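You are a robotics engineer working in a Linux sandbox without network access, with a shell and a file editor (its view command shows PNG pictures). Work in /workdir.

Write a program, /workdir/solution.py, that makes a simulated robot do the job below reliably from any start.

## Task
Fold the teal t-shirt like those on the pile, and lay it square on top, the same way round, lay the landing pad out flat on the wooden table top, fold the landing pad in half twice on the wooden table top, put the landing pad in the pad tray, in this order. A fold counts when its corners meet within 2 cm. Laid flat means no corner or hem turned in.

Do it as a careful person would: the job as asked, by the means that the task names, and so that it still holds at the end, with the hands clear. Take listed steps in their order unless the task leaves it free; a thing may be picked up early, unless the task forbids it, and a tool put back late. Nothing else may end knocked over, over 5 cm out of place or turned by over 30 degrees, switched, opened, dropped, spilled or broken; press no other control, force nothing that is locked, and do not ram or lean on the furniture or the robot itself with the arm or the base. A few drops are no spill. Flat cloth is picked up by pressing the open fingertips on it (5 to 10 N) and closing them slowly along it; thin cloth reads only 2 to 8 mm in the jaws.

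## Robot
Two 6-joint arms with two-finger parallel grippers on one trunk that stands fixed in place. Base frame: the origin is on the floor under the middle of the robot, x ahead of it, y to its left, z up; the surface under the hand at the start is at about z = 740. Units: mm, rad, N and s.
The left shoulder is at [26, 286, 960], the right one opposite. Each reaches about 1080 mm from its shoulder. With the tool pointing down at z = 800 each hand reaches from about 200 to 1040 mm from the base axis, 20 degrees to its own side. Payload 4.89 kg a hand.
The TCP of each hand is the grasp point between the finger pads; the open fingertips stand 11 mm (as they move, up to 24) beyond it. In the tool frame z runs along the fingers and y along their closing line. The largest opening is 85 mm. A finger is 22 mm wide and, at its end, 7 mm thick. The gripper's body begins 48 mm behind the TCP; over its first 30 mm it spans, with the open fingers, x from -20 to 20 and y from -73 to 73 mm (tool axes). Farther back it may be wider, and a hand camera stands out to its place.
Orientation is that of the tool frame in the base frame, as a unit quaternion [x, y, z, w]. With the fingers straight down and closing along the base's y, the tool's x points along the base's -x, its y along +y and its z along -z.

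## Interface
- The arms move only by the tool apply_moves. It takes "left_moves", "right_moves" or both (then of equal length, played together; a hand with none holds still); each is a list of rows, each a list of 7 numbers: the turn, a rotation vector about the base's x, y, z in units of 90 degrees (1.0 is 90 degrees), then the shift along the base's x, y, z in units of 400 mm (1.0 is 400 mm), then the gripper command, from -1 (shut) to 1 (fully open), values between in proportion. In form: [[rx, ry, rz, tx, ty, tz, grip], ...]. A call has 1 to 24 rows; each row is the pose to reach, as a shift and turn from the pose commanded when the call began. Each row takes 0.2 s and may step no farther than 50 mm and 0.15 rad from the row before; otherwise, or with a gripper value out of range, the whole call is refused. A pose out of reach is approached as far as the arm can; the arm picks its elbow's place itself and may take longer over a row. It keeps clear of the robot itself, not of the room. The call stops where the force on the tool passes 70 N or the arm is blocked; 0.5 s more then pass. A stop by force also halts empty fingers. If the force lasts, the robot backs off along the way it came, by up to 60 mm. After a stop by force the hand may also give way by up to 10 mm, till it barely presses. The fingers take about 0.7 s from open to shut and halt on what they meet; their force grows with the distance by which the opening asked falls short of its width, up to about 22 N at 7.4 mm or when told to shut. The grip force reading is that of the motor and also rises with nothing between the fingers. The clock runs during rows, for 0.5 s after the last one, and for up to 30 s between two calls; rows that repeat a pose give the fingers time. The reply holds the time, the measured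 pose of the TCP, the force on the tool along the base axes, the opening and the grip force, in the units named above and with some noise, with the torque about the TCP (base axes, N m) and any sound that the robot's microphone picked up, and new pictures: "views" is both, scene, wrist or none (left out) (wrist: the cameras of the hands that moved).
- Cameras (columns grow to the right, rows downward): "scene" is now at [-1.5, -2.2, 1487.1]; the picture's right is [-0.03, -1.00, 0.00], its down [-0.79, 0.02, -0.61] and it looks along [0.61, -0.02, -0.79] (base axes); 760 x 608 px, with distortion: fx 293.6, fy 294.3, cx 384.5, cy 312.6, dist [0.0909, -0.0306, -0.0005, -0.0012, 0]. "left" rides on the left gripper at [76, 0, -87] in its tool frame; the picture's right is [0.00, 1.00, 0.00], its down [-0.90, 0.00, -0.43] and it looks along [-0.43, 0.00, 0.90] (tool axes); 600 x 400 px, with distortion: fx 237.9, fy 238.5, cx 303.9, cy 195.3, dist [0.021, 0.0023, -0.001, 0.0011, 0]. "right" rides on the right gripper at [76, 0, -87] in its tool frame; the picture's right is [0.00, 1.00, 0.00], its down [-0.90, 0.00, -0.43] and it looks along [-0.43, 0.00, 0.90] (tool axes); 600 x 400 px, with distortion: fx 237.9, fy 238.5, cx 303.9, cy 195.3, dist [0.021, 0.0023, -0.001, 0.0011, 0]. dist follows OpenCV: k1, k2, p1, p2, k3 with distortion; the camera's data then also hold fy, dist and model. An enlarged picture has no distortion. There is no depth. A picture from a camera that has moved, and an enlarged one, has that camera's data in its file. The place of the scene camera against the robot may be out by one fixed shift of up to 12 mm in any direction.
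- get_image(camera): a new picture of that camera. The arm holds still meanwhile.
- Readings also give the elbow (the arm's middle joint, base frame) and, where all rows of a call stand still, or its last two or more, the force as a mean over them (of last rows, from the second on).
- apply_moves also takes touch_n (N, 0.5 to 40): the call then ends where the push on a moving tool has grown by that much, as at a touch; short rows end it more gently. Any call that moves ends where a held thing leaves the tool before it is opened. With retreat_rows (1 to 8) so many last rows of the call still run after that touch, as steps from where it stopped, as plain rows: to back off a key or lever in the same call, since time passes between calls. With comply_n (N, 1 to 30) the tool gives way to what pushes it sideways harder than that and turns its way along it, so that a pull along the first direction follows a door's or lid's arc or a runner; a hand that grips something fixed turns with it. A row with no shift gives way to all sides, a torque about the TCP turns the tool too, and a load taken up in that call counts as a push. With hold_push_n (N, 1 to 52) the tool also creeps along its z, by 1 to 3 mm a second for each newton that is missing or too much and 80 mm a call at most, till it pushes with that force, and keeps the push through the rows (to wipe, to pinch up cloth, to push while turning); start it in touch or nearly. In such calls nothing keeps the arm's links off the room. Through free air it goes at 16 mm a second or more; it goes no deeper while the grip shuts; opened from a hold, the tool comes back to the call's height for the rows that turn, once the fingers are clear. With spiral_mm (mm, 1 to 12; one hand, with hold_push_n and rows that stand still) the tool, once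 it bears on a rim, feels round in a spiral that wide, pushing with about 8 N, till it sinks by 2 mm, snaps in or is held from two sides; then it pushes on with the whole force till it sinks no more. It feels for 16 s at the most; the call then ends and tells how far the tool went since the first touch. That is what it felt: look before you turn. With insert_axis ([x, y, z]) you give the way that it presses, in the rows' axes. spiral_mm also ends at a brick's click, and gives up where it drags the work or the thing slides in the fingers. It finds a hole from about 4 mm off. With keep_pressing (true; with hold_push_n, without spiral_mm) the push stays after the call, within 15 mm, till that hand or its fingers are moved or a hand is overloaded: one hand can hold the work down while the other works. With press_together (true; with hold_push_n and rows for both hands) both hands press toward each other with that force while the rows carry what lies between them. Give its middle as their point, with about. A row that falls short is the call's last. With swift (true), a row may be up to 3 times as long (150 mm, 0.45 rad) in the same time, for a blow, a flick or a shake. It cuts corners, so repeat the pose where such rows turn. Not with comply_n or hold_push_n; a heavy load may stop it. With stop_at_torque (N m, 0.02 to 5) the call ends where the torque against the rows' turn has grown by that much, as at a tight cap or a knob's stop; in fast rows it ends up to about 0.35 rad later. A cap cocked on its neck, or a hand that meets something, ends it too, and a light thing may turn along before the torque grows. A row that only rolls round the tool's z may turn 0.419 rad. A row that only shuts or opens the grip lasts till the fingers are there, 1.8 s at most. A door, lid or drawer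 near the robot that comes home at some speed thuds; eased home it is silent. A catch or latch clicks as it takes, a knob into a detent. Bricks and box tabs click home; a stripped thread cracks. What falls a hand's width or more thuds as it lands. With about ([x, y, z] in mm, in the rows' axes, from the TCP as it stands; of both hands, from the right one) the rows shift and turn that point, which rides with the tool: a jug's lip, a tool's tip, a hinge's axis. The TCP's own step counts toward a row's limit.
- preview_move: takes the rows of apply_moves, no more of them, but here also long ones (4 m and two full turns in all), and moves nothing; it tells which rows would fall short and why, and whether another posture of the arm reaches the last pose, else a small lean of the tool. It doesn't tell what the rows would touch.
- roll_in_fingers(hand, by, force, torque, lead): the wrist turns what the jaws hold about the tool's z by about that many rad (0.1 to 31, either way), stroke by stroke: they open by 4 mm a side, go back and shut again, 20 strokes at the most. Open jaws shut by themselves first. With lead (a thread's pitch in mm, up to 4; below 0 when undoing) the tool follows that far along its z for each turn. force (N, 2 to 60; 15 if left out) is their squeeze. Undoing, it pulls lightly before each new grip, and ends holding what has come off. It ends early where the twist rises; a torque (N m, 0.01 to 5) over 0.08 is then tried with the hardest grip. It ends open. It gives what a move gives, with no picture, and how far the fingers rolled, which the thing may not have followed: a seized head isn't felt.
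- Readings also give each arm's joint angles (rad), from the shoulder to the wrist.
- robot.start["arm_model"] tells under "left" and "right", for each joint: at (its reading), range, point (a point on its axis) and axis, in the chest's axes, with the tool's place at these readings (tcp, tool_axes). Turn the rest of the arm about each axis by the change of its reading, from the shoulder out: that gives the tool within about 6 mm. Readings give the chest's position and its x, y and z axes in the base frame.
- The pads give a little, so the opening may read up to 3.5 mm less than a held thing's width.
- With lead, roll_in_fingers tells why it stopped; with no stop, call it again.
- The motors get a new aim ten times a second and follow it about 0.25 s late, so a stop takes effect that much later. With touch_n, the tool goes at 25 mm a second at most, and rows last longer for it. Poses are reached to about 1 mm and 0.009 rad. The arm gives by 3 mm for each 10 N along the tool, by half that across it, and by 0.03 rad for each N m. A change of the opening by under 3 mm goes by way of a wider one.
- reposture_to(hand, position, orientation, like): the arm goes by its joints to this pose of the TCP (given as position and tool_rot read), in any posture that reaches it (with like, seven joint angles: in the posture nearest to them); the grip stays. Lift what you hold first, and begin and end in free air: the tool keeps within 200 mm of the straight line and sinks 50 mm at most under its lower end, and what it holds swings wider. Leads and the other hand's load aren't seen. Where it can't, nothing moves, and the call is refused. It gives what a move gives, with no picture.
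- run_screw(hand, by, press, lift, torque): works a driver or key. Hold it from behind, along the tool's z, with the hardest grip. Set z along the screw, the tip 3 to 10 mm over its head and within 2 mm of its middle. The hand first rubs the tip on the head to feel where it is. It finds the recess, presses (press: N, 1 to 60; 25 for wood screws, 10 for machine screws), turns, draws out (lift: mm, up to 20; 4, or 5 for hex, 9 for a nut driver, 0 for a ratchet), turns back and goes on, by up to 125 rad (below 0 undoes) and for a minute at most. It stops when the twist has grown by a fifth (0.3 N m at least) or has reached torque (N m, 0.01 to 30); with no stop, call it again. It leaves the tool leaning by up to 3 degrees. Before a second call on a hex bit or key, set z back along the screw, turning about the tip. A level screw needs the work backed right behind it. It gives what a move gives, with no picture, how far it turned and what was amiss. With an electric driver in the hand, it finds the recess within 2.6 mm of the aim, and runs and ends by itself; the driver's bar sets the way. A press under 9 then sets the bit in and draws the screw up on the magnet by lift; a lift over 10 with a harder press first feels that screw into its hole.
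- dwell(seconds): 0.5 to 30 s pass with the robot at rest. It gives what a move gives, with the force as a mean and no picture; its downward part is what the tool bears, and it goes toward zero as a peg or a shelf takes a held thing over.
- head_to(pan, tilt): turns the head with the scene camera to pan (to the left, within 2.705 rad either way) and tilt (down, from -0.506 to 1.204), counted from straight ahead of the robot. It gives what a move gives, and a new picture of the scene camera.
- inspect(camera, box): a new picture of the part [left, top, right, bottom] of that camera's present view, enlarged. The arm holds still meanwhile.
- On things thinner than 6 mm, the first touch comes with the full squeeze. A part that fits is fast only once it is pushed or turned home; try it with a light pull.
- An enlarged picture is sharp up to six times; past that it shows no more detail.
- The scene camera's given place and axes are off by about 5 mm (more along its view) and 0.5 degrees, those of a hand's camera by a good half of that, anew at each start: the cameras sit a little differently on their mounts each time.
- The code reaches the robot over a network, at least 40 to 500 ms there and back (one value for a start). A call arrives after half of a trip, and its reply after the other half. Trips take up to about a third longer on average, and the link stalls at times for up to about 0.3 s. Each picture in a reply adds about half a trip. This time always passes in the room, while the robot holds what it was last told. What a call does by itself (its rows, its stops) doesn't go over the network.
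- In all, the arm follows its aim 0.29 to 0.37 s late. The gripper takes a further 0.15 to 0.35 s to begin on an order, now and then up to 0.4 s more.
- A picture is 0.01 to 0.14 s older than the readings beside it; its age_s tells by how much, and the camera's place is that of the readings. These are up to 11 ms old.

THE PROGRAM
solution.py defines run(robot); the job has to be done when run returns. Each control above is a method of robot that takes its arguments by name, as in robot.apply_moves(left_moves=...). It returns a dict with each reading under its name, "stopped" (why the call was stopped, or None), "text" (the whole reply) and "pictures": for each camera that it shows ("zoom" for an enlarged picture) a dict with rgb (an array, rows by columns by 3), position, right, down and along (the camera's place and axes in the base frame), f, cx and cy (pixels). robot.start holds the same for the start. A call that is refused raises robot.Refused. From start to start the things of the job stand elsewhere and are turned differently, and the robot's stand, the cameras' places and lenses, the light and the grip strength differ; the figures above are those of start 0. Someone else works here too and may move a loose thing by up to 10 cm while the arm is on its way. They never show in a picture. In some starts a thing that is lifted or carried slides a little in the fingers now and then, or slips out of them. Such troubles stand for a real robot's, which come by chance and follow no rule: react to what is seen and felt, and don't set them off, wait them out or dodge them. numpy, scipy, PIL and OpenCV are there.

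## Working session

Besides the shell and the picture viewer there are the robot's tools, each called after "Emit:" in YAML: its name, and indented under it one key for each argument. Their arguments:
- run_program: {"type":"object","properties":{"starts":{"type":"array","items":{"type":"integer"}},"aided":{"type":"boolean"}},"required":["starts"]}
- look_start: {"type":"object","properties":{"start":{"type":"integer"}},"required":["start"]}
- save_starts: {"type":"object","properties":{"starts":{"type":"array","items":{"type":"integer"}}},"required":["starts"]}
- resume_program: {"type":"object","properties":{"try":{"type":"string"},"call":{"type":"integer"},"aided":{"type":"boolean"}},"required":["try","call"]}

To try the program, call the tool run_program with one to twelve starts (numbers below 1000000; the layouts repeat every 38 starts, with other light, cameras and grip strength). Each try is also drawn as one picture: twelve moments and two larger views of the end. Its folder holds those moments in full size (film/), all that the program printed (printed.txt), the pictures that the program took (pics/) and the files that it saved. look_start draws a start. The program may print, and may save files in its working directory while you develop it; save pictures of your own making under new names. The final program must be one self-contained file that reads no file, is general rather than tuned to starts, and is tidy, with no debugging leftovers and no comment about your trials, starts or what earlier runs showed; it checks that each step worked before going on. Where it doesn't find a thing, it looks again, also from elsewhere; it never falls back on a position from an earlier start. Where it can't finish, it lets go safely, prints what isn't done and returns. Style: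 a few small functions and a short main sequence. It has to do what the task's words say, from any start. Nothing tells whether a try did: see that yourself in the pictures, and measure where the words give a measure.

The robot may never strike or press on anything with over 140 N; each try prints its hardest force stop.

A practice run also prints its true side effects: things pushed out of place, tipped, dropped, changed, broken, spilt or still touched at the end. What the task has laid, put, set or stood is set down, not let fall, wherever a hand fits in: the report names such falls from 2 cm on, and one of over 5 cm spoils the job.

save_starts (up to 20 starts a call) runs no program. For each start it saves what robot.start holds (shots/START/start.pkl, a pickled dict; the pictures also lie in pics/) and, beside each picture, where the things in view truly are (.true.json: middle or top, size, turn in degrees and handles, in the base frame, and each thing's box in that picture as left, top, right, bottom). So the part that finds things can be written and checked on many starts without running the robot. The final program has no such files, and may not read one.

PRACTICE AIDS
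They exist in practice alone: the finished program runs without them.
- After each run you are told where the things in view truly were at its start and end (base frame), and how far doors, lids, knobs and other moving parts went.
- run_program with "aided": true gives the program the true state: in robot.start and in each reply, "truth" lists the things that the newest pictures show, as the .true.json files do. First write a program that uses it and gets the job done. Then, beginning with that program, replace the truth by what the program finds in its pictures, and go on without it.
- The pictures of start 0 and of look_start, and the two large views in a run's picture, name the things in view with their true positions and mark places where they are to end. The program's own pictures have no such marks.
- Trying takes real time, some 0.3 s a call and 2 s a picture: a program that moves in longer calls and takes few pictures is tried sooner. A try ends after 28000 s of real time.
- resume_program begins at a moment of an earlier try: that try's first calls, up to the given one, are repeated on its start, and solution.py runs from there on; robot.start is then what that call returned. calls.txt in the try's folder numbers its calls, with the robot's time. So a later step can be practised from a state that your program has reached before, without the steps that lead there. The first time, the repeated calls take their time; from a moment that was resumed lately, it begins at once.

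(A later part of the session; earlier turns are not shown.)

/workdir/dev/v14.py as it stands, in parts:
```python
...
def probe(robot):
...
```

```bash
cd /workdir && cat src/20_eye.py src/30_cloth.py
```

```text
# ---------------------------------------------------------------- pictures

# log(red / green) and log(blue / green), counted from those of the wood
TINTS = {"wood": (0, 0), "face": (0.43, -0.49), "back": (0.43, -0.17), "grey": (-0.22, 0.35),
         "teal": (-0.8, 0.42), "blue": (-0.69, 0.9), "joint": (-0.58, 0.57)}
COLOURS = {"t-shirt": ["teal"], "pile": ["teal"], "pad": ["face", "back"], "tray": ["blue"]}


def project(cam, points):
    seen = (np.asarray(points, float) - cam["position"]) @ np.c_[cam["right"], cam["down"], cam["along"]]
    flat = seen[..., :2] / np.maximum(seen[..., 2:], 1)
    k1, k2 = cam.get("dist", (0, 0))[:2]
    r2 = np.minimum((flat ** 2).sum(-1, keepdims=True), 2)
    return flat * (1 + k1 * r2 + k2 * r2 ** 2) * cam["f"] + (cam["cx"], cam["cy"])


def raised(xy, height):
    xy = np.atleast_2d(xy)
    return np.c_[xy, np.full(len(xy), TABLE + height)]


def corrected(cam, error):
    turn = Rot.from_rotvec(error[3:])
    return {**cam, "position": cam["position"] + error[:3], **{k: turn.apply(cam[k]) for k in ("right", "down", "along")}}


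def morph(mask, how, size):
    return cv2.morphologyEx(np.uint8(mask), how, cv2.getStructuringElement(cv2.MORPH_ELLIPSE, (size | 1, size | 1)))


class View:
    """An undistorted picture with its pixels sorted by colour."""

    def __init__(self, cam):
        self.cam = cam
        self.logs = np.log(cv2.GaussianBlur(np.float32(cam["rgb"]), (0, 0), 1) + 4)
        tint = self.logs[..., ::2] - self.logs[..., 1:2]
        wood = np.abs(tint - (0.24, -0.39)).max(-1) < 0.16
        tint -= np.median(tint[wood], 0) if wood.any() else (0.24, -0.39)
        self.light = self.logs[..., 1] - np.median(self.logs[wood | ~wood.any(), 1])
        self.kind = np.argmin([np.linalg.norm(tint - t, axis=-1) for t in TINTS.values()], 0)

    def mask(self, *tints):
        return np.isin(self.kind, [list(TINTS).index(t) for t in tints])

    def share(self, tints, places, height=0):
        """The part of these places on the table that shows one of the tints."""
        pixels = project(self.cam, raised(places, height))
        return ndimage.map_coordinates(np.float32(self.mask(*tints)), pixels.T[::-1], order=0).mean()

    def on_plane(self, pixels, height):
        c = self.cam
        flat = (np.atleast_2d(pixels) - (c["cx"], c["cy"])) / c["f"]
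        rays = flat @ [c["right"], c["down"]] + c["along"]
        return c["position"][:2] + rays[:, :2] * (TABLE + height - c["position"][2]) / np.minimum(rays[:, 2:], -0.05)

    def outlines(self, tints, height):
        """The outlines in mm of the sizeable patches of these tints with their white print, the largest first."""
        mask = morph(self.mask(*tints), cv2.MORPH_OPEN, 3)
        white = self.mask("grey") & (self.light > 0) & morph(mask, cv2.MORPH_DILATE, int(self.cam["f"] / 22))
        if "face" in tints:
            mask = morph(mask | morph(white, cv2.MORPH_OPEN, 3), cv2.MORPH_CLOSE, 7)
        found = sorted(cv2.findContours(mask, cv2.RETR_EXTERNAL, cv2.CHAIN_APPROX_NONE)[0], key=cv2.contourArea)
        outlines = [self.on_plane(c[:, 0], height) for c in found[::-1]]
        return [evenly(o) for o in outlines if area(o) > 12000 and np.linalg.norm(o.mean(0)) < 1400]


class Eye:
    """Finds things on the table in enlarged pictures."""

    def __init__(self, robot, arms):
        self.robot, self.arms, self.error, self.pan = robot, arms, np.zeros(6), None

    def turn(self, pan):
        if pan != self.pan:
            self.pan, self.scene = pan, self.robot.head_to(pan=pan - 0.1, tilt=0.92)["pictures"]["scene"]

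    def look(self, places=None, height=0, camera="scene"):
        cam = self.scene if camera == "scene" else self.robot.start["pictures"][camera]
        size = np.array(cam["rgb"].shape[1::-1])
        box = np.r_[0, 0, size]
        if places is not None:
            pixels = project(cam, raised(places, height))
            low = np.clip(pixels.min(0) - 25, 0, size - 60)
            box = np.r_[low, np.clip(pixels.max(0) + 25, low + 60, size)]
        zoom = self.robot.inspect(camera=camera, box=box.astype(int).tolist())["pictures"]["zoom"]
        return View(corrected(zoom, self.error * (camera == "scene")))

    def find(self, thing, height, near=None, rank=0):
        """The outline of a thing: the patch nearest to a place, or else that of this rank in size."""
        for aside, pan in ((0, 0), (200, 0), (200, 0.45), (200, -0.45)):
            self.arms.park(aside)
            self.turn(pan)
            patches = self.look().outlines(COLOURS[thing], height)[rank:]
            if not patches:
                continue
            rough = patches[0] if near is None else max(patches, key=lambda o: depth(o, near))
            self.view = self.look(rough, height)
            patches = [o for o in self.view.outlines(COLOURS[thing], height) if depth(hull(o), rough.mean(0)) > 0]
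            if patches:
                return patches[0]
        raise Failed(f"the {thing} is nowhere to be seen")

    def confirm(self, outline, height):
        """Makes sure that no bare table shows where a thing was seen."""
        inward = outline.mean(0) - outline
        inside = outline + 10 * inward / np.linalg.norm(inward, axis=1, keepdims=True)
        inside = [p for p in inside if depth(outline, p) > 5]
        require(self.look(outline, height).share(["wood"], inside, height) < 0.07, "something has been moved")

    def fingertip(self, p):
        """The camera, the end of the dark fingers at pose p, and the pixel where it shows."""
        view = self.look(Frame(p[:2], 0, (120, 120)).rim(), p[2])
        end = p[:3] + TABLE * UP + rotation(p).apply([11, 0, -7])
        at, back = project(view.cam, [end, end - rotation(p).apply(UP)])
        steps = np.array([at - back, (at - back)[::-1] * (-1, 1)])
        light = view.logs.max(-1)
        pixels = np.stack(np.indices(light.shape)[::-1], -1)
        ahead, aside = np.moveaxis((pixels - at) @ np.linalg.inv(steps), -1, 0)
        near = (np.abs(aside) < 45) & (np.abs(ahead + 10) < 45)
        dark = (light < np.percentile(light[near], 3) + 0.4) & ~view.mask("teal", "blue")
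        dark = near & (morph(dark, cv2.MORPH_OPEN, 7) > 0)
        if not dark.any():
            return None
        last = np.percentile(ahead[dark], 99.5)
        middle = np.percentile(aside[dark & (ahead > last - 10)], [3, 97]).mean()
        return view.cam, end, at + (last, middle) @ steps

    def calibrate(self):
        """Finds how the head camera sits on its mount, from where it sees the fingertips."""
        self.turn(0)
        sights = []
        for spots in (((720, 200), (720, -400)), ((470, 130), (520, -330)), ((480, -80), (740, -240))):
            self.arms.go({h: pose(xy, 90, heading(xy), 0.45 * unit(heading(xy))) for h, xy in zip(HANDS, spots)})
            sights += filter(None, (self.fingertip(self.arms.at(h)) for h in HANDS))
        scale = np.repeat([8, 0.008], 3)

        def misfit(e):
            return np.concatenate([e] + [(project(corrected(c, e * scale), p) - seen) * 1000 / c["f"] for c, p, seen in sights])
        rough = least_squares(misfit, np.zeros(6), loss="soft_l1").x
        self.error += least_squares(misfit, rough, loss="cauchy", f_scale=2).x * scale


# ---------------------------------------------------------------- handling cloth

# Ways to lay hanging cloth down: (u, height, lean along u) of the hands, in the frame that the cloth is to fill
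SIDES_UNDER = [(120, 345, 0), (-75, 151, 0), (70, 14, 0.6)]
HEM_UNDER = [(130, 240, 0), (125, 205, 0), (-95, 25, -0.6)]
SPREAD = [(-210, 410, 0), (-200, 350, 0), (134, 45, 0), (174, 12, 0)]
DOUBLED = [(-110, 215, 0), (-105, 180, 0), (80, 11, 0.6)]
# Turns of the two hands that make their jaws close along u, or across it
ALONG, ACROSS = (-QUARTER, QUARTER), (0, 0)


def abreast(frame, half, u, height, lean=0.0, turns=ALONG, opening=0.0):
    """Both hands side by side in a frame, leaning apart if they are close."""
    splay = np.interp(half, (90, 130), (0.2, 0))
    return {h: pose(frame.at(u, SIDE[h] * half), height, frame.angle + turn, (lean, SIDE[h] * splay) @ frame.axes, opening)
            for h, turn in zip(HANDS, turns)}


def between(left, right):
    """The frame and the half distance of two hands at these places."""
    return Frame((left + right) / 2, wrap(heading(left - right) - QUARTER)), np.linalg.norm(left - right) / 2


class Bench:
    """The robot at its table."""

    def __init__(self, robot):
        self.arms = Arms(robot)
        self.eye = Eye(robot, self.arms)
        self.table, self.seen, self.pinched = None, {}, []

    def find(self, thing, height, near=None, rank=0):
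        self.seen[thing] = self.eye.find(thing, height, near, rank)
        return self.seen[thing]

    def room(self, thing, wishes, steps):
        """The frame nearest to one of the wishes that is free for a thing and lets the arms run steps(frame)."""
        others = [hull(o) for name, o in self.seen.items() if name != thing]
        shifts = itertools.product(range(-300, 301, 30), range(-510, 511, 30), range(-300, 301, 75))
        for (x, y, turn), wish in itertools.product(sorted(shifts, key=np.linalg.norm), wishes):
            frame = Frame(wish.centre + (x, y), wish.angle + turn / 500, wish.size)
            if (all(depth(self.table, p) > 25 and all(depth(o, p) < -35 for o in others) for p in frame.rim())
                    and all(map(feasible, steps(frame)))):
                return frame
        raise Failed(f"there is no room for the {thing}")

    def pinch(self, thing, grips, inward=(0, 0)):
        """Presses the open fingers on the cloth and shuts them, the hands giving way by `inward`."""
        arms = self.arms
        arms.go(*({h: moved(p, z * UP) for h, p in grips.items()} for z in (130, 65)))
        self.eye.confirm(self.seen[thing], min(p[2] for p in grips.values()))
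        self.pinched = [p[:2] for p in grips.values()]
        arms.go({h: moved(p, -13 * (p[6] / 85) ** 2.3 * UP) for h, p in grips.items()}, pace=25)
        now = {h: arms.at(h) for h in grips}
        arms.play([{h: moved(p, SIDE[h] * part * np.r_[inward, 0], p[6] * (1 - part)) for h, p in now.items()}
                   for part in ((0, 0, 0.33, 0.67, 1, 1, 1) if any(inward) else (0, 0, 1, 1))], hold_push_n=7.5)
        arms.play([{h: moved(arms.at(h), 1.5 * UP) for h in grips}] * 3)
        require(arms.holding(grips), f"a pinch missed the {thing}")

    def take(self, thing, left, right, height=2, turns=ALONG, opening=48, slack=15):
        """Pinches cloth at two places, raises it a little and draws it taut."""
        frame, half = between(left, right)
        inward = 20 if turns == ACROSS else 0
        self.pinch(thing, abreast(frame, half, 0, height, 0, turns, opening), -inward * frame.axes[1])
        half -= inward
        for half in np.arange(half, half + slack + 1, 3 if slack < 20 else 6):
            self.arms.go(*[abreast(frame, half, 0, 60, 0, turns)] * 4)
            require(self.arms.holding(HANDS), f"the {thing} slipped out")
            if self.arms.tension() > 2:
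                break

    def lay(self, thing, wishes, way):
        """Lifts what both hands hold till it hangs, and lays it down near one of the wishes."""
        here, half = between(*(self.arms.at(h)[:2] for h in HANDS))
        half -= max(self.arms.tension() - 4, 0) / 1.5
        turns = [self.arms.at(h)[3] - here.angle for h in HANDS]

        def steps(frame):
            return [abreast(frame, half, *point, turns) for point in way]
        frame = self.room(thing, wishes, lambda f: steps(f) + [abreast(f.lengthwise(), f.size.min() / 2 - 20, 0, 0)])
        first, *rest = steps(frame)
        halfway = Frame((3 * here.centre + frame.at(way[0][0])) / 4, (3 * here.angle + frame.angle) / 4)
        self.arms.go(abreast(halfway, half, 0, way[0][1], 0, turns), first, pace=32)
        self.arms.go(*rest, pace=22)
        self.pinched = [p[:2] for p in rest[-1].values()]
        return frame

    def smooth_out(self):
        """Undoes the pleats of two pinches: the fingers open on the table while the hands move apart."""
        frame, half = between(*(self.arms.at(h)[:2] for h in HANDS))
        self.arms.go(abreast(frame, half, 0, 2, 0, ACROSS), pace=10)
        self.arms.play([eased(abreast(frame, half + 27 * part, 0, 2 - 4 * part ** 2, 0, ACROSS, 54 * part))
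                        for part in (0, 0, 0.2, 0.4, 0.6, 0.8, 1, 1)], hold_push_n=5)
        self.arms.let_go(HANDS, 54)

    def halve(self, thing, frame, wishes, way, insets=(17, 17), u=0, **grip):
        """Folds the cloth that fills the frame across its middle."""
        left, right = frame.edges(self.seen[thing], u) - np.multiply(insets, (1, -1))
        self.take(thing, frame.at(u, left), frame.at(u, right), **grip)
        laid = self.lay(thing, wishes, way)
        self.arms.let_go(HANDS, 26)
        return laid

    def tow(self, thing, hand, pack, goal, onto, inset, turn, heights, overrun):
        """Draws folded cloth by its leading edge from the frame `pack` up into the frame `goal`."""
        grip, clear, rest = heights
        lead = pack.size[0] / 2 - inset

        def at(frame, ahead, height, opening=0):
            return {hand: pose(frame.at(lead + ahead), height, frame.angle + turn, opening=opening)}
        self.pinch(thing, at(pack, 0, grip, 56))
        run_up = np.clip(-goal.local(pack.centre)[0] - 40, 120, 260)
        self.arms.go(at(pack, 5, grip + 45), pace=20)
        require(self.arms.holding([hand]), f"the {thing} slipped out")
        self.arms.go(at(pack, 20, grip + 55), at(goal, -run_up, clear), pace=20)
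        self.eye.confirm(self.seen[onto], 20)
        self.arms.go(at(goal, -110, clear), at(goal, overrun - 20, rest + 32), at(goal, overrun, rest), pace=16)
        self.arms.let_go([hand], 40)
```

```bash
cd /workdir && cat src/40_job.py dev/spy.py dev/once.py dev/v14.py
```

```text
# ---------------------------------------------------------------- the t-shirt

def survey(bench):
    bench.eye.calibrate()
    bench.arms.park()
    wood = bench.eye.look().outlines(["wood"], 0)
    require(wood, "the table is nowhere to be seen")
    bench.table = hull(np.vstack(wood))
    bench.find("tray", TRAY_RIM / 2)
    bench.find("pad", 2)
    bench.find("pile", PILE_TOP / 2, rank=1)
    return from_above(bench, PILE_TOP - 8)


def from_above(bench, height):
    """The frame of what tops the pile, as the right hand's camera sees it."""
    middle = bench.seen["pile"].mean(0)
    bench.arms.go({"right": pose(middle + (25, 0), 290, 0, (0.1, 0), 85)})
    patches = bench.eye.look(camera="right").outlines(COLOURS["pile"], height)
    require(patches, "the pile is nowhere to be seen")
    return Frame.fitted(max(patches, key=lambda o: depth(o, middle)), 0)


def fold_sides(bench, pile):
    """Lifts the shirt by its left fold line and lays it down with both sides underneath."""
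    outline = bench.find("t-shirt", 3)
    shirt = Frame.fitted(outline, pile.angle)
    hem = -shirt.size[0] / 2
    line = shirt.edges(outline, hem + 100).mean() + 0.45 * pile.size[1]
    shoulder, hem = shirt.turned(-1).edges(outline, -line)
    bench.take("t-shirt", shirt.at(hem + 16, line), shirt.at(shoulder - 18, line), 4, (-QUARTER, -QUARTER))
    wish = Frame(shirt.at(30, -40), 0.87, (pile.size[1], shoulder - hem))
    laid = bench.lay("t-shirt", [wish], SIDES_UNDER)
    strip = Frame.fitted(bench.find("t-shirt", 10, laid.centre), laid.angle - QUARTER)
    require(abs(strip.size[1] - pile.size[1]) < 45 and strip.size[0] > 1.7 * pile.size[0], "the shirt's sides are not folded")
    return strip


def fold_across(bench, strip, pile):
    """Lifts the strip by its middle and lays it beside the pile, the hem under the neck."""
    strip = Frame.fitted(bench.find("t-shirt", 10, strip.centre), strip.angle)
    wish = Frame(pile.at(0, 340), pile.angle, pile.size)
    laid = bench.halve("t-shirt", strip, [wish], HEM_UNDER, (20, 20), height=8)
    pack = Frame.fitted(bench.find("t-shirt", 16, laid.centre), laid.angle)
    require(np.abs(pack.size - pile.size).max() < 45, "the shirt is not folded across")
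    return pack


def stack(bench, pack, pile):
    bench.find("pile", PILE_TOP / 2, pile.centre)
    pack = Frame.fitted(bench.find("t-shirt", 16, pack.centre), pack.angle)
    pile = from_above(bench, PILE_TOP - 8)
    bench.tow("t-shirt", "right", pack.turned(-1), pile.turned(-1), "pile", 38, QUARTER, (14, PILE_TOP + 58, PILE_TOP + 20), -8)
    bench.arms.park()
    top = from_above(bench, PILE_TOP + 16)
    require(np.linalg.norm(top.centre - pile.centre) < 30 and (top.size < pile.size + 45).all(), "the shirt is not square on the pile")
    del bench.seen["t-shirt"]


# ---------------------------------------------------------------- the landing pad

def corners(outline):
    """The outline's pointed corners: their tips, their inward directions and how far they are from square."""
    before, after = (np.roll(outline, k, 0) - outline for k in (10, -10))
    sense = np.sign(cv2.contourArea(np.float32(outline), True))
    angles = np.angle((before @ [1, 1j]) / (after @ [1, 1j])) * sense % (2 * np.pi)
    tips = np.flatnonzero((angles == ndimage.minimum_filter1d(angles, 21, mode="wrap")) & (angles < 2.4))
    return [(outline[i], unit(heading(before[i] + after[i])), abs(angles[i] - QUARTER)) for i in tips]


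def clear_grip(bench, grip, toward):
    """The place to pinch, shifted toward another till the fingers are on the table and off the tray."""
    for place in np.linspace(grip, toward, 20):
        if depth(bench.table, place) > 30 and depth(bench.seen["tray"], place) < -45:
            break
    return place


def corner_grips(bench, outline):
    """Places to pinch at the two corners that most likely end one edge and have not been pleated."""
    choices = []
    for (left, into_left, odd_left), (right, into_right, odd_right) in itertools.permutations(corners(outline), 2):
        frame, half = between(left, right)
        wanted = np.array([left + 22 * into_left - 22 * frame.axes[1], right + 22 * into_right + 22 * frame.axes[1]])
        grips = [clear_grip(bench, p, wanted.mean(0)) for p in wanted]
        line, apart = between(*grips)
        if half > 70 and abs(frame.angle) < 1.7 and feasible(abreast(line, apart - 20, 0, 0, turns=ACROSS)):
            spread = min(half, PAD_SIDE / 2) / 2 + 2 * abs(frame.local(outline.mean(0))[0])
            pleats = sum(np.linalg.norm(p - q) < 70 for p in grips for q in bench.pinched)
            flaws = 40 * (odd_left + odd_right + abs(frame.angle)) + 100 * pleats + np.linalg.norm(grips - wanted)
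            choices.append((spread - flaws, grips))
    require(choices, "the pad shows no corners to take it by")
    return max(choices, key=lambda choice: choice[0])[1]


def lay_flat(bench):
    """Lifts the pad by two corners and lays it down face up."""
    outline = bench.find("pad", 2)
    face_up = bench.eye.view.mask("face").sum() > bench.eye.view.mask("back").sum()
    grips = corner_grips(bench, outline)
    line, half = between(*grips)
    ahead = 1 if (line.local(outline.mean(0))[0] < 0) == face_up else -1
    bench.take("pad", *grips, turns=ACROSS, slack=0.7 * PAD_SIDE - half)
    laid = bench.lay("pad", [Frame((560, -30), 0, (PAD_SIDE + 20, PAD_SIDE + 20))], np.multiply(SPREAD, (ahead, 1, 1)))
    bench.smooth_out()
    outline = bench.find("pad", 2)
    flat = Frame.fitted(outline, laid.angle)
    tips = Frame(flat.centre, flat.angle, (PAD_SIDE, PAD_SIDE)).rim()
    require(min(depth(outline, p) for p in tips) > -22 and area(outline) > 0.94 * PAD_SIDE ** 2, "the pad does not lie flat")
    return flat


def fold_once(bench, flat):
    laid = bench.halve("pad", flat, [Frame((540, -30), -0.7, (PAD_SIDE / 2, PAD_SIDE))], DOUBLED, u=-3)
    half = Frame.fitted(bench.find("pad", 5), laid.angle)
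    require(np.abs(half.size - laid.size).max() < 20, "the corners of the first fold do not meet")
    return half


def fold_again(bench, half):
    """Folds the doubled pad and lays it before the tray, the new fold toward it."""
    tray = Frame.fitted(bench.find("tray", TRAY_RIM / 2), QUARTER / 2)
    wishes = [Frame(side.at(-320), side.angle, (PAD_SIDE / 2, PAD_SIDE / 2)) for side in map(tray.turned, (-1, 0, 1))]
    insets = (17, 9) if half.angle > 0 else (9, 17)
    laid = bench.halve("pad", half.lengthwise(), wishes, DOUBLED, insets, height=4, opening=56)
    pack = Frame.fitted(bench.find("pad", 10), laid.angle)
    require(np.abs(pack.size - laid.size).max() < 30, "the corners of the second fold do not meet")
    return pack


def fold_pad(bench):
    flat = attempt(5, lay_flat, bench)
    return fold_again(bench, fold_once(bench, flat))


def put_in_tray(bench, pack):
    pack = Frame.fitted(bench.find("pad", 10), pack.angle)
    outline = bench.find("tray", TRAY_RIM / 2)
    tray = Frame.fitted(outline, heading(outline.mean(0) - pack.at(-200)))
    bench.tow("pad", "left", pack, tray, "tray", 18, 0, (8, TRAY_RIM + 48, 20), 8)
    outline = bench.find("pad", 14)
    require((np.abs(tray.local(outline)) < tray.size / 2 - 15).all(), "the pad is not inside the tray")


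# ---------------------------------------------------------------- the job

def attempt(tries, step, bench, *known):
    """Repeats a step till it works; after a failure the hands first set down what they hold."""
    for left in reversed(range(tries)):
        try:
            return step(bench, *known)
        except (Failed, bench.arms.robot.Refused) as why:
            print(f"{step.__name__}: {why}")
            bench.arms.put_down()
            require(left, why)


def run(robot):
    bench = Bench(robot)
    to_do = ["fold the t-shirt", "lay it on the pile", "lay out and fold the landing pad", "put it in the tray"]
    try:
        pile = attempt(2, survey, bench)
        strip = attempt(3, fold_sides, bench, pile)
        shirt = attempt(3, fold_across, bench, strip, pile)
        to_do.pop(0)
        attempt(3, stack, bench, shirt, pile)
        to_do.pop(0)
        pad = attempt(4, fold_pad, bench)
        to_do.pop(0)
        attempt(3, put_in_tray, bench, pad)
        print("The job is done.")
    except (Failed, robot.Refused) as why:
        print(f"Gave up, as {why}. Not done: {', '.join(to_do)}.")


import pickle, time, sys, os, re, traceback
T0 = time.time()
STD = ("time_s", "left_", "right_", "chest", "head", "left joints", "right joints", "stops so far")
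np.set_printoptions(suppress=True, precision=2, linewidth=200)
I = lambda v: str(np.round(v).astype(int).tolist()).replace(" ", "")
_m = re.search(r"start(\d+)", os.getcwd()); K = int(_m.group(1)) if _m else 0


class Spy:
    def __init__(s, robot):
        s.r = robot; s.start = robot.start; s.Refused = robot.Refused; s.truth = {}; s.n = 0; s.calls = 0; s.last = robot.start; s.zoom = None
        sys.stdout = open("log.txt", "w", buffering=1)
        s.note(robot.start)

    def note(s, r):
        t = r.get("truth") or []
        for o in t if isinstance(t, list) else t.get("things", []):
            if o["name"].startswith("folded") and o["centre"][2] < 760: continue
            s.truth.setdefault(o["name"], {}).update(o)
            old = s.truth.get("_" + o["name"])
            if "corners" in o and (old is None or np.abs(np.array(old) - o["own_corners"]).max() > 2):
                s.truth["_" + o["name"]] = o["own_corners"]
                print("    TRUE", o["name"][:4], str([o["own_corners"], o.get("neck"), o["top_z"], o["lies_open"]]).replace(".0,", ",").replace(".0]", "]").replace(" ", ""))

    def __getattr__(s, name):
        def call(**kw):
            r = getattr(s.r, name)(**kw)
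            s.calls += 1
            if name == "apply_moves":
                s.last = r
                for l in r["text"].split("\n"):
                    if not l.startswith(STD): print("   ! call", s.calls, l[:200])
                s.say("   hold" if "hold_push_n" in kw else "      ")
            s.zoom = r.get("pictures", {}).get("zoom", s.zoom)
            s.note(r)
            return r
        return call

    def say(s, tag=""):
        L = s.last
        print(tag, "#%d t=%.0f w=%.0f" % (s.calls, L["time_s"], time.time() - T0), *["%s %s F%s o%.1f g%.0f" % (h[0], I(L[h + "_position"]), I(L[h + "_wrist_force"]), L[h + "_opening"], L[h + "_grip_force"]) for h in HANDS])

    def keep(s, name):
        s.n += 1
        name = "%02d_%s" % (s.n, name)
        pickle.dump({**s.zoom, "truth": s.truth, "error": s.bench.eye.error}, open(name + ".pkl", "wb"))
        cv2.imwrite(name + ".png", s.zoom["rgb"][:, :, ::-1])


FITS = []
_fitted = Frame.fitted.__func__
def _fit(cls, outline, near):
    FITS.append(_fitted(cls, outline, near)); return FITS[-1]
Frame.fitted = classmethod(_fit)


def watched(step):
    def inner(bench, *a, **k):
        s = bench.arms.robot; s.bench = bench; name = step.__name__; verdict = "ok"
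        print("BEGIN", name, "#%d" % s.calls)
        try:
            return step(bench, *a, **k)
        except Exception as e:
            verdict = "FAIL " + str(e); raise
        finally:
            s.keep(name); f = FITS[-1] if FITS else Frame((0, 0), 0); t = ""
            shirt = name in SHIRT_STEPS
            o = s.truth.get("teal t-shirt" if shirt else "landing pad")
            if o and name != "survey":
                c3 = np.array(o["own_corners"]); c = f.local(c3[:, :2])
                if shirt: t = "corners %s neck %s" % (I(c), I(f.local(o["neck"][:2])))
                elif name == "lay_flat": t = "sides " + I(np.linalg.norm(c - np.roll(c, 1, 0), axis=1))
                elif name == "fold_once": t = "pairs %s %s max %.0f" % (I(c[0] - c[3]), I(c[1] - c[2]), np.sort(np.linalg.norm(c3[:, None] - c3, axis=2))[:, 1].max())
                else: t = "corners %s max %.0f" % (I(c - c.mean(0)), np.linalg.norm(c3[:, None] - c3, axis=2).max())
                t += " top %d open %.2f" % (o["top_z"] - 740, o["lies_open"])
            if o and name in ("survey", "stack"): t += " pile " + I(f.local(s.truth["folded teal t-shirt"]["centre"][:2]))
            print("STEP", name, "t=%.0f" % s.last["time_s"], I(f.centre), "%.2f" % f.angle, "size", I(f.size), t, verdict)
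    inner.__name__ = step.__name__
    return inner


SHIRT_STEPS = ("survey", "fold_sides", "fold_across", "stack")
for _n in SHIRT_STEPS + ("lay_flat", "fold_once", "fold_again", "put_in_tray"): globals()[_n] = watched(globals()[_n])
_run = run
def run(robot):
    _run(Spy(robot))

_attempt = attempt
def attempt(tries, step, bench, *known):
    return _attempt({"fold_pad": 1, "lay_flat": 3}.get(step.__name__, 2), step, bench, *known)
_require = require
def require(condition, otherwise):
    if not condition and any(w in str(otherwise) for w in ("do not meet", "not folded", "not square", "not inside")): return print("WAIVED", otherwise)
    _require(condition, otherwise)

STARTS = [38, 39, 40, 41, 45, 47, 52, 60, 65, 69, 70]
VAR = STARTS.index(K) if K in STARTS else -1
LINE, APEX, TAUT = [(79, 240, 1), (79, 205, 1), (79, 205, 0), (79, 240, 0), (72, 205, 1), (72, 205, 0)][VAR % 6]
REL = VAR % 4
SIDES_UNDER = [(120, 345, 0), (4 - LINE, 2 * LINE - 7, 0), (LINE - 9, 14, .6)]
HEM_UNDER = [(130, APEX, 0), (120, min(205, APEX - 10), 0), (-95, 25, -.6)]
_fs = fold_sides
def fold_sides(bench, pile):
    print("VAR", LINE, APEX, TAUT, "REL", REL)
    return _fs(bench, Frame(pile.centre, pile.angle, (pile.size[0], LINE / .45)))
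_take = Bench.take
def take(self, thing, left, right, height=2, turns=ALONG, opening=48, slack=15):
    if height == 8 and not TAUT: slack = 0
    if turns == ACROSS and REL >= 2:
        frame, half = between(left, right)
        self.pinch(thing, abreast(frame, half, 0, height, 0, turns, opening), -8 * frame.axes[1])
        half -= 8 + max(self.arms.tension() - 2, 0) / 2
        for half in np.arange(half, half + slack, 6):
            self.arms.go(*[abreast(frame, half, 0, 60, 0, turns)] * 4)
            require(self.arms.holding(HANDS), "slipped")
            if self.arms.tension() > 2: return
        return
    _take(self, thing, left, right, height, turns, opening, slack)
Bench.take = take
def smooth_out(self):
    frame, half = between(*(self.arms.at(h)[:2] for h in HANDS))
    out, o, push = [(27, 54, 5), (30, 66, 2.5), (18, 54, 5), (18, 60, 0)][REL]
    self.arms.go(abreast(frame, half, 0, 2 if push else 8, 0, ACROSS), pace=10)
    self.arms.play([eased(abreast(frame, half + out * part, 0, (2 if push else 7) - 4 * part ** 2, 0, ACROSS, o * part)) for part in (0, 0, 0.2, 0.4, 0.6, 0.8, 1, 1)], **({"hold_push_n": push} if push else {}))
    self.arms.let_go(HANDS, o)
Bench.smooth_out = smooth_out

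def probe(robot):
    a = Arms(robot); rng = np.random.default_rng(1); out = []
    a.go({"left": pose((550, 300), 250), "right": pose((550, -350), 250)})
    now = {h: a.at(h) for h in HANDS}
    while time.time() - T0 < 800:
        f = Frame(rng.uniform((380, -420), (750, 420)), rng.uniform(-1.7, 1.7)); turns = [ALONG, ACROSS, (-QUARTER, -QUARTER)][rng.integers(3)]
        P = abreast(f, rng.uniform(40, 210), 0, rng.uniform(0, 400), rng.uniform(-.6, .6), turns)
        if not -60 < arm_gap(P) < -15 or any(not 190 < arm_shape(h, P[h])[0] < 790 or abs(P[h][3] - arm_shape(h, P[h])[1]) > 2.9 for h in HANDS): continue
        mix = lambda t: {h: now[h] + (P[h] - now[h]) * t for h in HANDS}
        t0 = next(t for t in np.arange(51) / 50 if arm_gap(mix(t)) < 70)
        rows = [mix(t) for t in np.linspace(t0, 1, 24)]
        mv = {h + "_moves": [np.r_[(rotation(r[h]) * rotation(now[h]).inv()).as_rotvec() / (np.pi / 2), (tcp(r[h]) - tcp(now[h])) / 400, -1].tolist() for r in rows] for h in HANDS}
        try: t = robot.preview_move(**mv)["text"]
        except robot.Refused as e: t = "REF " + str(e)
        out.append((rows, t))
    pickle.dump(out, open("probe.pkl", "wb"))
if VAR < 0: run = probe
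```

```bash
cd /workdir && cat tools/steps.sh tools/build.sh tools/lib.py tools/ed.py tools/plan.py tools/probe.py; tools/steps.sh 014 | head -30; head -50 runs/014_start38/log.txt
```

```text
#!/bin/sh
# steps.sh RUN [pattern]
cd /workdir; for d in runs/$1_*; do echo "== ${d#*start} L$(( ${d#*start} % 38 ))"; grep -E "^(STEP (${2:-.})|WAIVED|VAR|Gave|   !)" $d/log.txt | sed 's/^STEP //; s/; the commanded.*//' | cut -c1-170; done
#!/bin/sh
cd /workdir && cat src/*.py "$@" > solution.py && python3 -m py_compile solution.py && wc -l solution.py
import glob,pickle,json,sys,time
for _f in sorted(glob.glob('/workdir/src/*.py')): exec(open(_f).read())
np.set_printoptions(suppress=True,precision=1,linewidth=200)
def loadcam(png):
    c=json.load(open(png[:-4]+'.json')); c={k:(np.array(v) if isinstance(v,list) else v) for k,v in c.items()}
    c['rgb']=cv2.imread(png)[:,:,::-1]; return c
def sub(f,*pairs):
    s=open(f).read()
    for a,b in pairs:
        assert s.count(a)==1,(f,a,s.count(a)); s=s.replace(a,b)
    open(f,'w').write(s)
exec(open('/workdir/tools/lib.py').read())
L=pickle.load(open('/workdir/my/layouts.pkl','rb'))
class FA:
    def __init__(s): s.p={}; s.bad=0
    def at(s,h): return s.p[h]
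    def tension(s): return 3
    def go(s,*steps,pace=0):
        for st in steps:
            if len(st)==2 and s.p:
                for t in (.25,.5,.75,1):
                    if not feasible({h:s.p[h]+(st[h]-s.p[h])*t for h in HANDS}): s.bad+=1
            s.p=dict(st)
    def let_go(s,*a): pass
class B(Bench):
    def __init__(s): s.arms=FA(); s.seen={}
    def take(s,thing,left,right,height=0,turns=ALONG,**k):
        s.arms.p=abreast(*between(left,right),0,0,0,turns); s.arms.bad=0 if feasible(s.arms.p) else 100
for k,th in L.items():
    t0=time.time(); b=B(); T=np.array(th['wooden table top']['top'][:2]); t=th['pad tray']
    tray=Frame(t.get('top',t.get('centre'))[:2],np.radians(t['yaw']),(290,290)); pile=Frame(T+(-160,-405),0,(229,189))
    C=np.array(th['landing pad']['own_corners'])[:,:2]
    b.table=Frame(T,0,(730,1580)).rim(); b.seen={'tray':tray.rim(),'pile':Frame(pile.centre,0,(250,215)).rim(),'pad':evenly(C)}
    out=[]
    def rep(f): out.append('%s %.2f%s'%((f.centre-T).astype(int),f.angle,' BAD%d'%b.arms.bad if b.arms.bad else '')); return f
    try:
        b.take('t-shirt',T+(-314,95),T+(84,95),4,(-QUARTER,-QUARTER)); f=rep(b.lay('t-shirt',[Frame(T+(-80,-40),.87,(189,432))],SIDES_UNDER))
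        b.seen['t-shirt']=evenly(f.rim()); rep(b.halve('t-shirt',f.turned(-1),[Frame(pile.at(0,340),0,pile.size)],HEM_UNDER,(20,20))); del b.seen['t-shirt']
        g=edge_grips(b.seen['pad'],True,b.table); fr,h=between(*g); b.take('pad',fr.at(0,138),fr.at(0,-138),turns=ACROSS)
        f=rep(b.lay('pad',[Frame((560,-30),0,(400,400))],SPREAD)); f.size[:]=380; b.seen['pad']=evenly(f.rim())
        f=rep(b.halve('pad',f,[Frame((540,-30),float(sys.argv[1]),(190,380))],DOUBLED)); b.seen['pad']=evenly(f.rim())
        tr=Frame.fitted(evenly(tray.rim()),QUARTER/2)
        f=rep(b.halve('pad',f.lengthwise(),[Frame(q.at(-320),q.angle,(190,190)) for q in map(tr.turned,(-1,0,1))],DOUBLED,(9,17)))
        tr=Frame.fitted(evenly(tray.rim()),heading(tray.centre-f.at(-200))); out.append('tray %.2f %s'%(tr.angle,tr.local(f.centre).astype(int)))
    except Failed as e: out.append(str(e))
    print(k,T.astype(int),' | '.join(out),'%.1fs'%(time.time()-t0))
import pickle,re,collections,sys
exec(open('src/10_arms.py').read())
np.set_printoptions(suppress=True,precision=2,linewidth=200)
o=pickle.load(open('runs/008_start1/probe.pkl','rb'))
names=sum([[n]*k for n,k in zip('base sh upper elbow fore w1 w2 hand fing cam tip'.split(),[3,3,9,3,9,4,4,5,3,2,2])],[])
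def gap(P):
    a,b=(arm_shape(h,P[h])[2] for h in HANDS)
    D=np.linalg.norm(a[:, None, :3] - b[None, :, :3], axis=2) - a[:, None, 3] - b[None, :, 3]
    i,j=np.unravel_index(D.argmin(),D.shape); return round(D.min()),names[i],names[j]
def own(h,p):
    a=arm_shape(h,p)[2]
    D=np.linalg.norm(a[:, None, :3] - a[None, :, :3], axis=2) - a[:, None, 3] - a[None, :, 3]
    D=D[:27,31:]
    i,j=np.unravel_index(D.argmin(),D.shape); return round(D.min()),names[i],names[j+31]
ok=[]
for r,t in o:
    if t=='every row is in reach':
        ok.append((gap(r[-1]),own('left',r[-1]['left']),own('right',r[-1]['right'])));continue
    for m in re.finditer(r'(left|right) hand would fall short.*?\(row (\d+): ([^;]*)',t):
        h,k,why=m.group(1),int(m.group(2))-1,m.group(3)
        s,pan,_=arm_shape(h,r[k][h])
        if 'joint 6' in why: print('J6',h,round(r[k][h][3]-pan,2),r[k][h][4:6]);continue
        print(why[-14:],h,r[k][h][:6],round(s),round(pan,2),gap(r[k]),gap(r[k-1])[0],own(h,r[k][h]))
print(sorted(x[0] for x in ok)[:25])
print(sorted(x[i] for x in ok for i in (1,2))[:15])
== 38 L0
survey t=20 [542,-709] 0.03 size [200,173]  pile [3,5] ok
VAR 79 240 1 REL 0
   ! call 24 left hand out of reach, approached as far as the arm can: row 20 (row 20: the arm would meet the other arm; short by 9.0 mm and 0.0 rad)
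fold_sides t=28 [591,-300] 0.00 size [437,458] corners [[-216,168],[-217,-165],[129,-253],[131,252]] neck [218,-1] top 8 open 1.00 FAIL an arm was held up
VAR 79 240 1 REL 0
   ! call 36 left hand out of reach, approached as far as the arm can: row 3 (row 3: the arm would meet the other arm; short by 10.0 mm and 0.017 rad)
fold_sides t=56 [591,-300] 0.00 size [437,458] corners [[-207,94],[-213,-51],[127,-160],[140,105]] neck [226,50] top 164 open 0.52 FAIL an arm was held up
Gave up, as an arm was held up. Not done: fold the t-shirt, lay it on the pile, lay out and fold the landing pad, put it in the tray.
== 39 L1
survey t=26 [396,-651] 0.03 size [206,175]  pile [-1,-4] ok
VAR 79 205 1 REL 1
   ! call 37 stopped in row 9 (right hand): the held thing left the tool
WAIVED the shirt's sides are not folded
fold_sides t=70 [691,682] -0.70 size [141,749] corners [[-66,-177],[-84,-154],[43,-366],[63,-309]] neck [13,-363] top 314 open 0.17 ok
fold_across t=81 [693,681] -0.70 size [136,751] corners [[-36,-436],[-97,-330],[-108,21],[24,-206]] neck [-163,-78] top -702 open 0.39 FAIL something has been moved
   ! call 53 left hand out of reach, approached as far as the arm can: row 10 (row 10: joint 3 at its end (1 is at the shoulder); short by 11.0 mm and 0.017 rad)
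fold_across t=105 [468,-658] -1.33 size [207,103] corners [[-1017,167],[-1129,217],[-1345,493],[-1104,388]] neck [-1330,381] top -702 open 0.39 FAIL an arm was held up
Gave up, as an arm was held up. Not done: fold the t-shirt, lay it on the pile, lay out and fold the landing pad, put it in the tray.
== 4 L4
== 40 L2
survey t=17 [441,-555] 0.03 size [206,176]  pile [4,0] ok
VAR 79 205 0 REL 2
   ! call 35 stopped in row 9 (right hand): the held thing left the tool
WAIVED the shirt's sides are not folded
fold_sides t=56 [453,-564] 0.06 size [209,209] corners [[145,1157],[170,1172],[186,899],[227,966]] neck [114,931] top 313 open 0.22 ok
   ! call 44 stopped in row 3 (left hand): the force on the tool passed its limit at 70 N (the readings are from after the stop)
fold_across t=66 [453,-564] 0.06 size [210,209] corners [[118,869],[184,1054],[184,900],[226,965]] neck [111,932] top 75 open 0.20 FAIL an arm was held up
fold_across t=86 [454,-565] 0.08 size [209,213] corners [[128,868],[196,1052],[195,898],[237,963]] neck [122,931] top 75 open 0.20 FAIL an arm was held up
Gave up, as an arm was held up. Not done: fold the t-shirt, lay it on the pile, lay out and fold the landing pad, put it in the tray.
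    TRUE teal [[[375,-133,742],[375,-466,742],[721,-552,743],[721,-47,743]],[809,-300,742],748,1]
    TRUE land [[[302,285,731],[355,-93,741],[729,-44,744],[675,334,741]],None,748,1]
BEGIN survey #0
       #2 t=4 w=3 l [730,204,850] F[0,0,1] o0.0 g34 r [729,-406,851] F[0,1,0] o0.0 g37
       #5 t=7 w=8 l [479,135,853] F[0,1,-1] o0.0 g34 r [528,-336,854] F[0,0,0] o0.0 g36
       #8 t=10 w=13 l [491,-86,852] F[0,0,0] o0.0 g34 r [749,-243,850] F[0,0,0] o0.0 g36
       #11 t=15 w=20 l [560,581,1060] F[0,0,0] o0.0 g34 r [562,-678,1066] F[0,0,0] o0.0 g36
       #19 t=20 w=32 l [560,580,1059] F[0,0,0] o0.0 g34 r [575,-692,1053] F[0,0,-1] o85.2 g0
STEP survey t=20 [542,-709] 0.03 size [200,173]  pile [3,5] ok
VAR 79 240 1 REL 0
BEGIN fold_sides #20
       #21 t=22 w=35 l [561,580,1065] F[1,0,0] o0.0 g34 r [557,-679,1064] F[0,0,1] o0.2 g33
   ! call 24 left hand out of reach, approached as far as the arm can: row 20 (row 20: the arm would meet the other arm; short by 9.0 mm and 0.0 rad)
       #24 t=28 w=43 l [392,-208,904] F[1,1,0] o48.5 g0 r [791,-222,898] F[-1,0,0] o48.3 g0
STEP fold_sides t=28 [591,-300] 0.00 size [437,458] corners [[-216,168],[-217,-165],[129,-253],[131,252]] neck [218,-1] top 8 open 1.00 FAIL an arm was held up
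fold_sides: an arm was held up
VAR 79 240 1 REL 0
BEGIN fold_sides #24
       #25 t=34 w=62 l [562,579,1064] F[0,1,0] o0.0 g36 r [561,-676,1064] F[0,-1,0] o0.1 g36
       #28 t=40 w=70 l [388,-219,831] F[0,0,0] o48.6 g0 r [785,-218,832] F[0,0,1] o48.2 g0
       #30 t=42 w=75 l [388,-218,767] F[0,0,1] o48.6 g0 r [788,-216,764] F[0,0,1] o48.2 g0
   hold #31 t=48 w=205 l [389,-218,766] F[0,2,9] o4.7 g12 r [788,-216,766] F[1,0,6] o3.5 g44
    TRUE teal [[[375,-158,742],[375,-444,742],[722,-531,742],[726,-69,743]],[809,-278,742],767,0.95]
    TRUE land [[[302,285,731],[355,-93,741],[730,-44,741],[675,334,741]],None,743,1]
       #32 t=50 w=220 l [389,-218,767] F[0,0,6] o4.7 g12 r [788,-216,766] F[2,-1,4] o3.5 g45
       #33 t=51 w=236 l [387,-220,823] F[1,-1,0] o3.7 g12 r [790,-217,823] F[-1,0,0] o3.5 g45
    TRUE teal [[[375,-203,743],[377,-429,743],[723,-512,742],[716,-102,742]],[809,-262,757],819,0.79]
       #34 t=53 w=248 l [386,-218,824] F[1,0,-1] o3.7 g12 r [790,-217,824] F[-1,1,0] o3.5 g45
    TRUE teal [[[375,-202,744],[376,-426,742],[723,-510,743],[716,-103,742]],[809,-259,756],820,0.78]
       #35 t=55 w=261 l [384,-218,824] F[2,1,0] o3.7 g12 r [793,-217,824] F[-2,0,0] o3.5 g45
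    TRUE teal [[[375,-204,745],[376,-424,742],[722,-509,743],[715,-106,742]],[810,-258,754],821,0.78]
   ! call 36 left hand out of reach, approached as far as the arm can: row 3 (row 3: the arm would meet the other arm; short by 10.0 mm and 0.017 rad)
       #36 t=56 w=276 l [393,-210,896] F[1,0,0] o3.7 g12 r [799,-233,909] F[-2,0,1] o3.5 g45
    TRUE teal [[[384,-207,815],[379,-352,742],[719,-459,742],[731,-194,747]],[817,-249,825],904,0.52]
STEP fold_sides t=56 [591,-300] 0.00 size [437,458] corners [[-207,94],[-213,-51],[127,-160],[140,105]] neck [226,50] top 164 open 0.52 FAIL an arm was held up
fold_sides: an arm was held up
       #37 t=57 w=284 l [392,-210,874] F[2,0,0] o3.7 g12 r [800,-230,875] F[-2,0,1] o3.5 g44
    TRUE teal [[[383,-206,794],[377,-354,742],[719,-457,743],[730,-196,741]],[816,-236,790],872,0.52]
       #38 t=62 w=326 l [392,-210,783] F[1,0,0] o3.7 g12 r [798,-230,778] F[-1,0,1] o3.5 g45
    TRUE teal [[[386,-168,742],[377,-354,742],[719,-456,743],[730,-196,741]],[813,-208,742],783,0.58]
       #39 t=64 w=340 l [392,-210,783] F[1,-1,1] o49.6 g0 r [799,-230,778] F[0,0,0] o49.9 g0
    TRUE teal [[[393,-167,742],[379,-352,742],[719,-456,742],[730,-196,741]],[813,-208,742],778,0.58]
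       #40 t=65 w=351 l [391,-208,822] F[0,0,0] o49.6 g0 r [800,-233,817] F[0,0,1] o49.9 g0
Gave up, as an arm was held up. Not done: fold the t-shirt, lay it on the pile, lay out and fold the landing pad, put it in the tray.grep: runs/014_start4/log.txt: No such file or directory
```

```bash
cd /workdir && python3 -c "
import pickle,re,collections
P=pickle.load(open('runs/014_start4/probe.pkl','rb'))
print(len(P))
c=collections.Counter(re.sub(r'[-0-9.]+','N',t)[:260] for r,t in P)
for k,v in c.most_common(25): print(v,k)
print(P[0][1]); print(P[1][1])
"
```

```text
859
681 every row is in reach
50 left hand would fall short: row N (row N: the arm would meet the other arm; short by N mm and N rad; another posture of the arm reaches the last pose)
26 right hand would fall short: row N (row N: the arm would meet the other arm; short by N mm and N rad; another posture of the arm reaches the last pose)
17 left hand would fall short: row N (row N: the arm would meet the other arm; short by N mm and N rad; no clear posture reaches the last pose from here; it does with the tool turned by [N, N, N] rad about the base axes)
9 left hand would fall short: row N, N, N (row N: the arm would meet the other arm; short by N mm and N rad; no clear posture reaches the last pose from here; it does with the tool turned by [N, N, N] rad about the base axes)
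8 left hand would fall short: row N, N, N (row N: the arm would meet the other arm; short by N mm and N rad; another posture of the arm reaches the last pose)
8 left hand would fall short: row N, N (row N: the arm would meet the other arm; short by N mm and N rad; another posture of the arm reaches the last pose)
8 right hand would fall short: row N, N (row N: the arm would meet the other arm; short by N mm and N rad; another posture of the arm reaches the last pose)
6 left hand would fall short: row N, N (row N: the arm would meet the other arm; short by N mm and N rad; no clear posture reaches the last pose from here; it does with the tool turned by [N, N, N] rad about the base axes)
5 left hand would fall short: row N, N, N, N (row N: the arm would meet the other arm; short by N mm and N rad; no clear posture reaches the last pose from here; it does with the tool turned by [N, N, N] rad about the base axes)
4 left hand would fall short: row N, N, N, N (row N: the arm would meet the other arm; short by N mm and N rad; another posture of the arm reaches the last pose)
4 right hand would fall short: row N, N (row N: the arm would meet the other arm; short by N mm and N rad; no clear posture reaches the last pose from here; it does with the tool turned by [N, N, N] rad about the base axes)
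3 right hand would fall short: row N, N, N, N (row N: the arm would meet the other arm; short by N mm and N rad; no clear posture reaches the last pose from here; it does with the tool turned by [N, N, N] rad about the base axes)
3 right hand would fall short: row N, N, N (row N: the arm would meet the other arm; short by N mm and N rad; no clear posture reaches the last pose from here; it does with the tool turned by [N, N, N] rad about the base axes)
3 right hand would fall short: row N, N, N (row N: the arm would meet the other arm; short by N mm and N rad; another posture of the arm reaches the last pose)
2 left hand would fall short: row N, N, N, N, N, N (row N: the arm would meet the other arm; short by N mm and N rad; another posture of the arm reaches the last pose)
2 left hand would fall short: row N, N, N, N, N (row N: the arm would meet the other arm; short by N mm and N rad; no clear posture reaches the last pose from here; it does with the tool turned by [N, N, N] rad about the base axes)
2 left hand would fall short: row N, N, N, N, N (row N: the arm would meet the other arm; short by N mm and N rad; another posture of the arm reaches the last pose)
2 left hand would fall short: row N, N, N, N, N, N, N (row N: the arm would meet the other arm; short by N mm and N rad; another posture of the arm reaches the last pose)
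2 right hand would fall short: row N (row N: the arm would meet the other arm; short by N mm and N rad; no clear posture reaches the last pose from here; it does with the tool turned by [N, N, N] rad about the base axes)
1 left hand would fall short: row N, N, N, N, N, N, N, N, N (row N: the arm would meet the other arm; short by N mm and N rad; no clear posture reaches the last pose from here; it does with the tool turned by [N, N, N] rad about the base axes)
1 right hand would fall short: row N, N, N, N, N, N (row N: the arm would meet the other arm; short by N mm and N rad; no clear posture reaches the last pose from here; it does with the tool turned by [N, N, N] rad about the base axes)
1 right hand would fall short: row N (row N: the arm would meet the other arm; short by N mm and N rad; no clear posture reaches the last pose from here)
1 right hand would fall short: row N, N, N, N, N, N, N, N, N, N (row N: the arm would meet the other arm; short by N mm and N rad; another posture of the arm reaches the last pose)
1 left hand would fall short: row N, N, N, N, N, N, N, N, N, N, N, N (row N: the arm would meet the other arm; short by N mm and N rad; no clear posture reaches the last pose from here; it does with the tool turned by [N, N, N] rad about the base axes)
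right hand would fall short: row 16 (row 16: the arm would meet the other arm; short by 5.0 mm and 0.017 rad; another posture of the arm reaches the last pose)
every row is in reach
```

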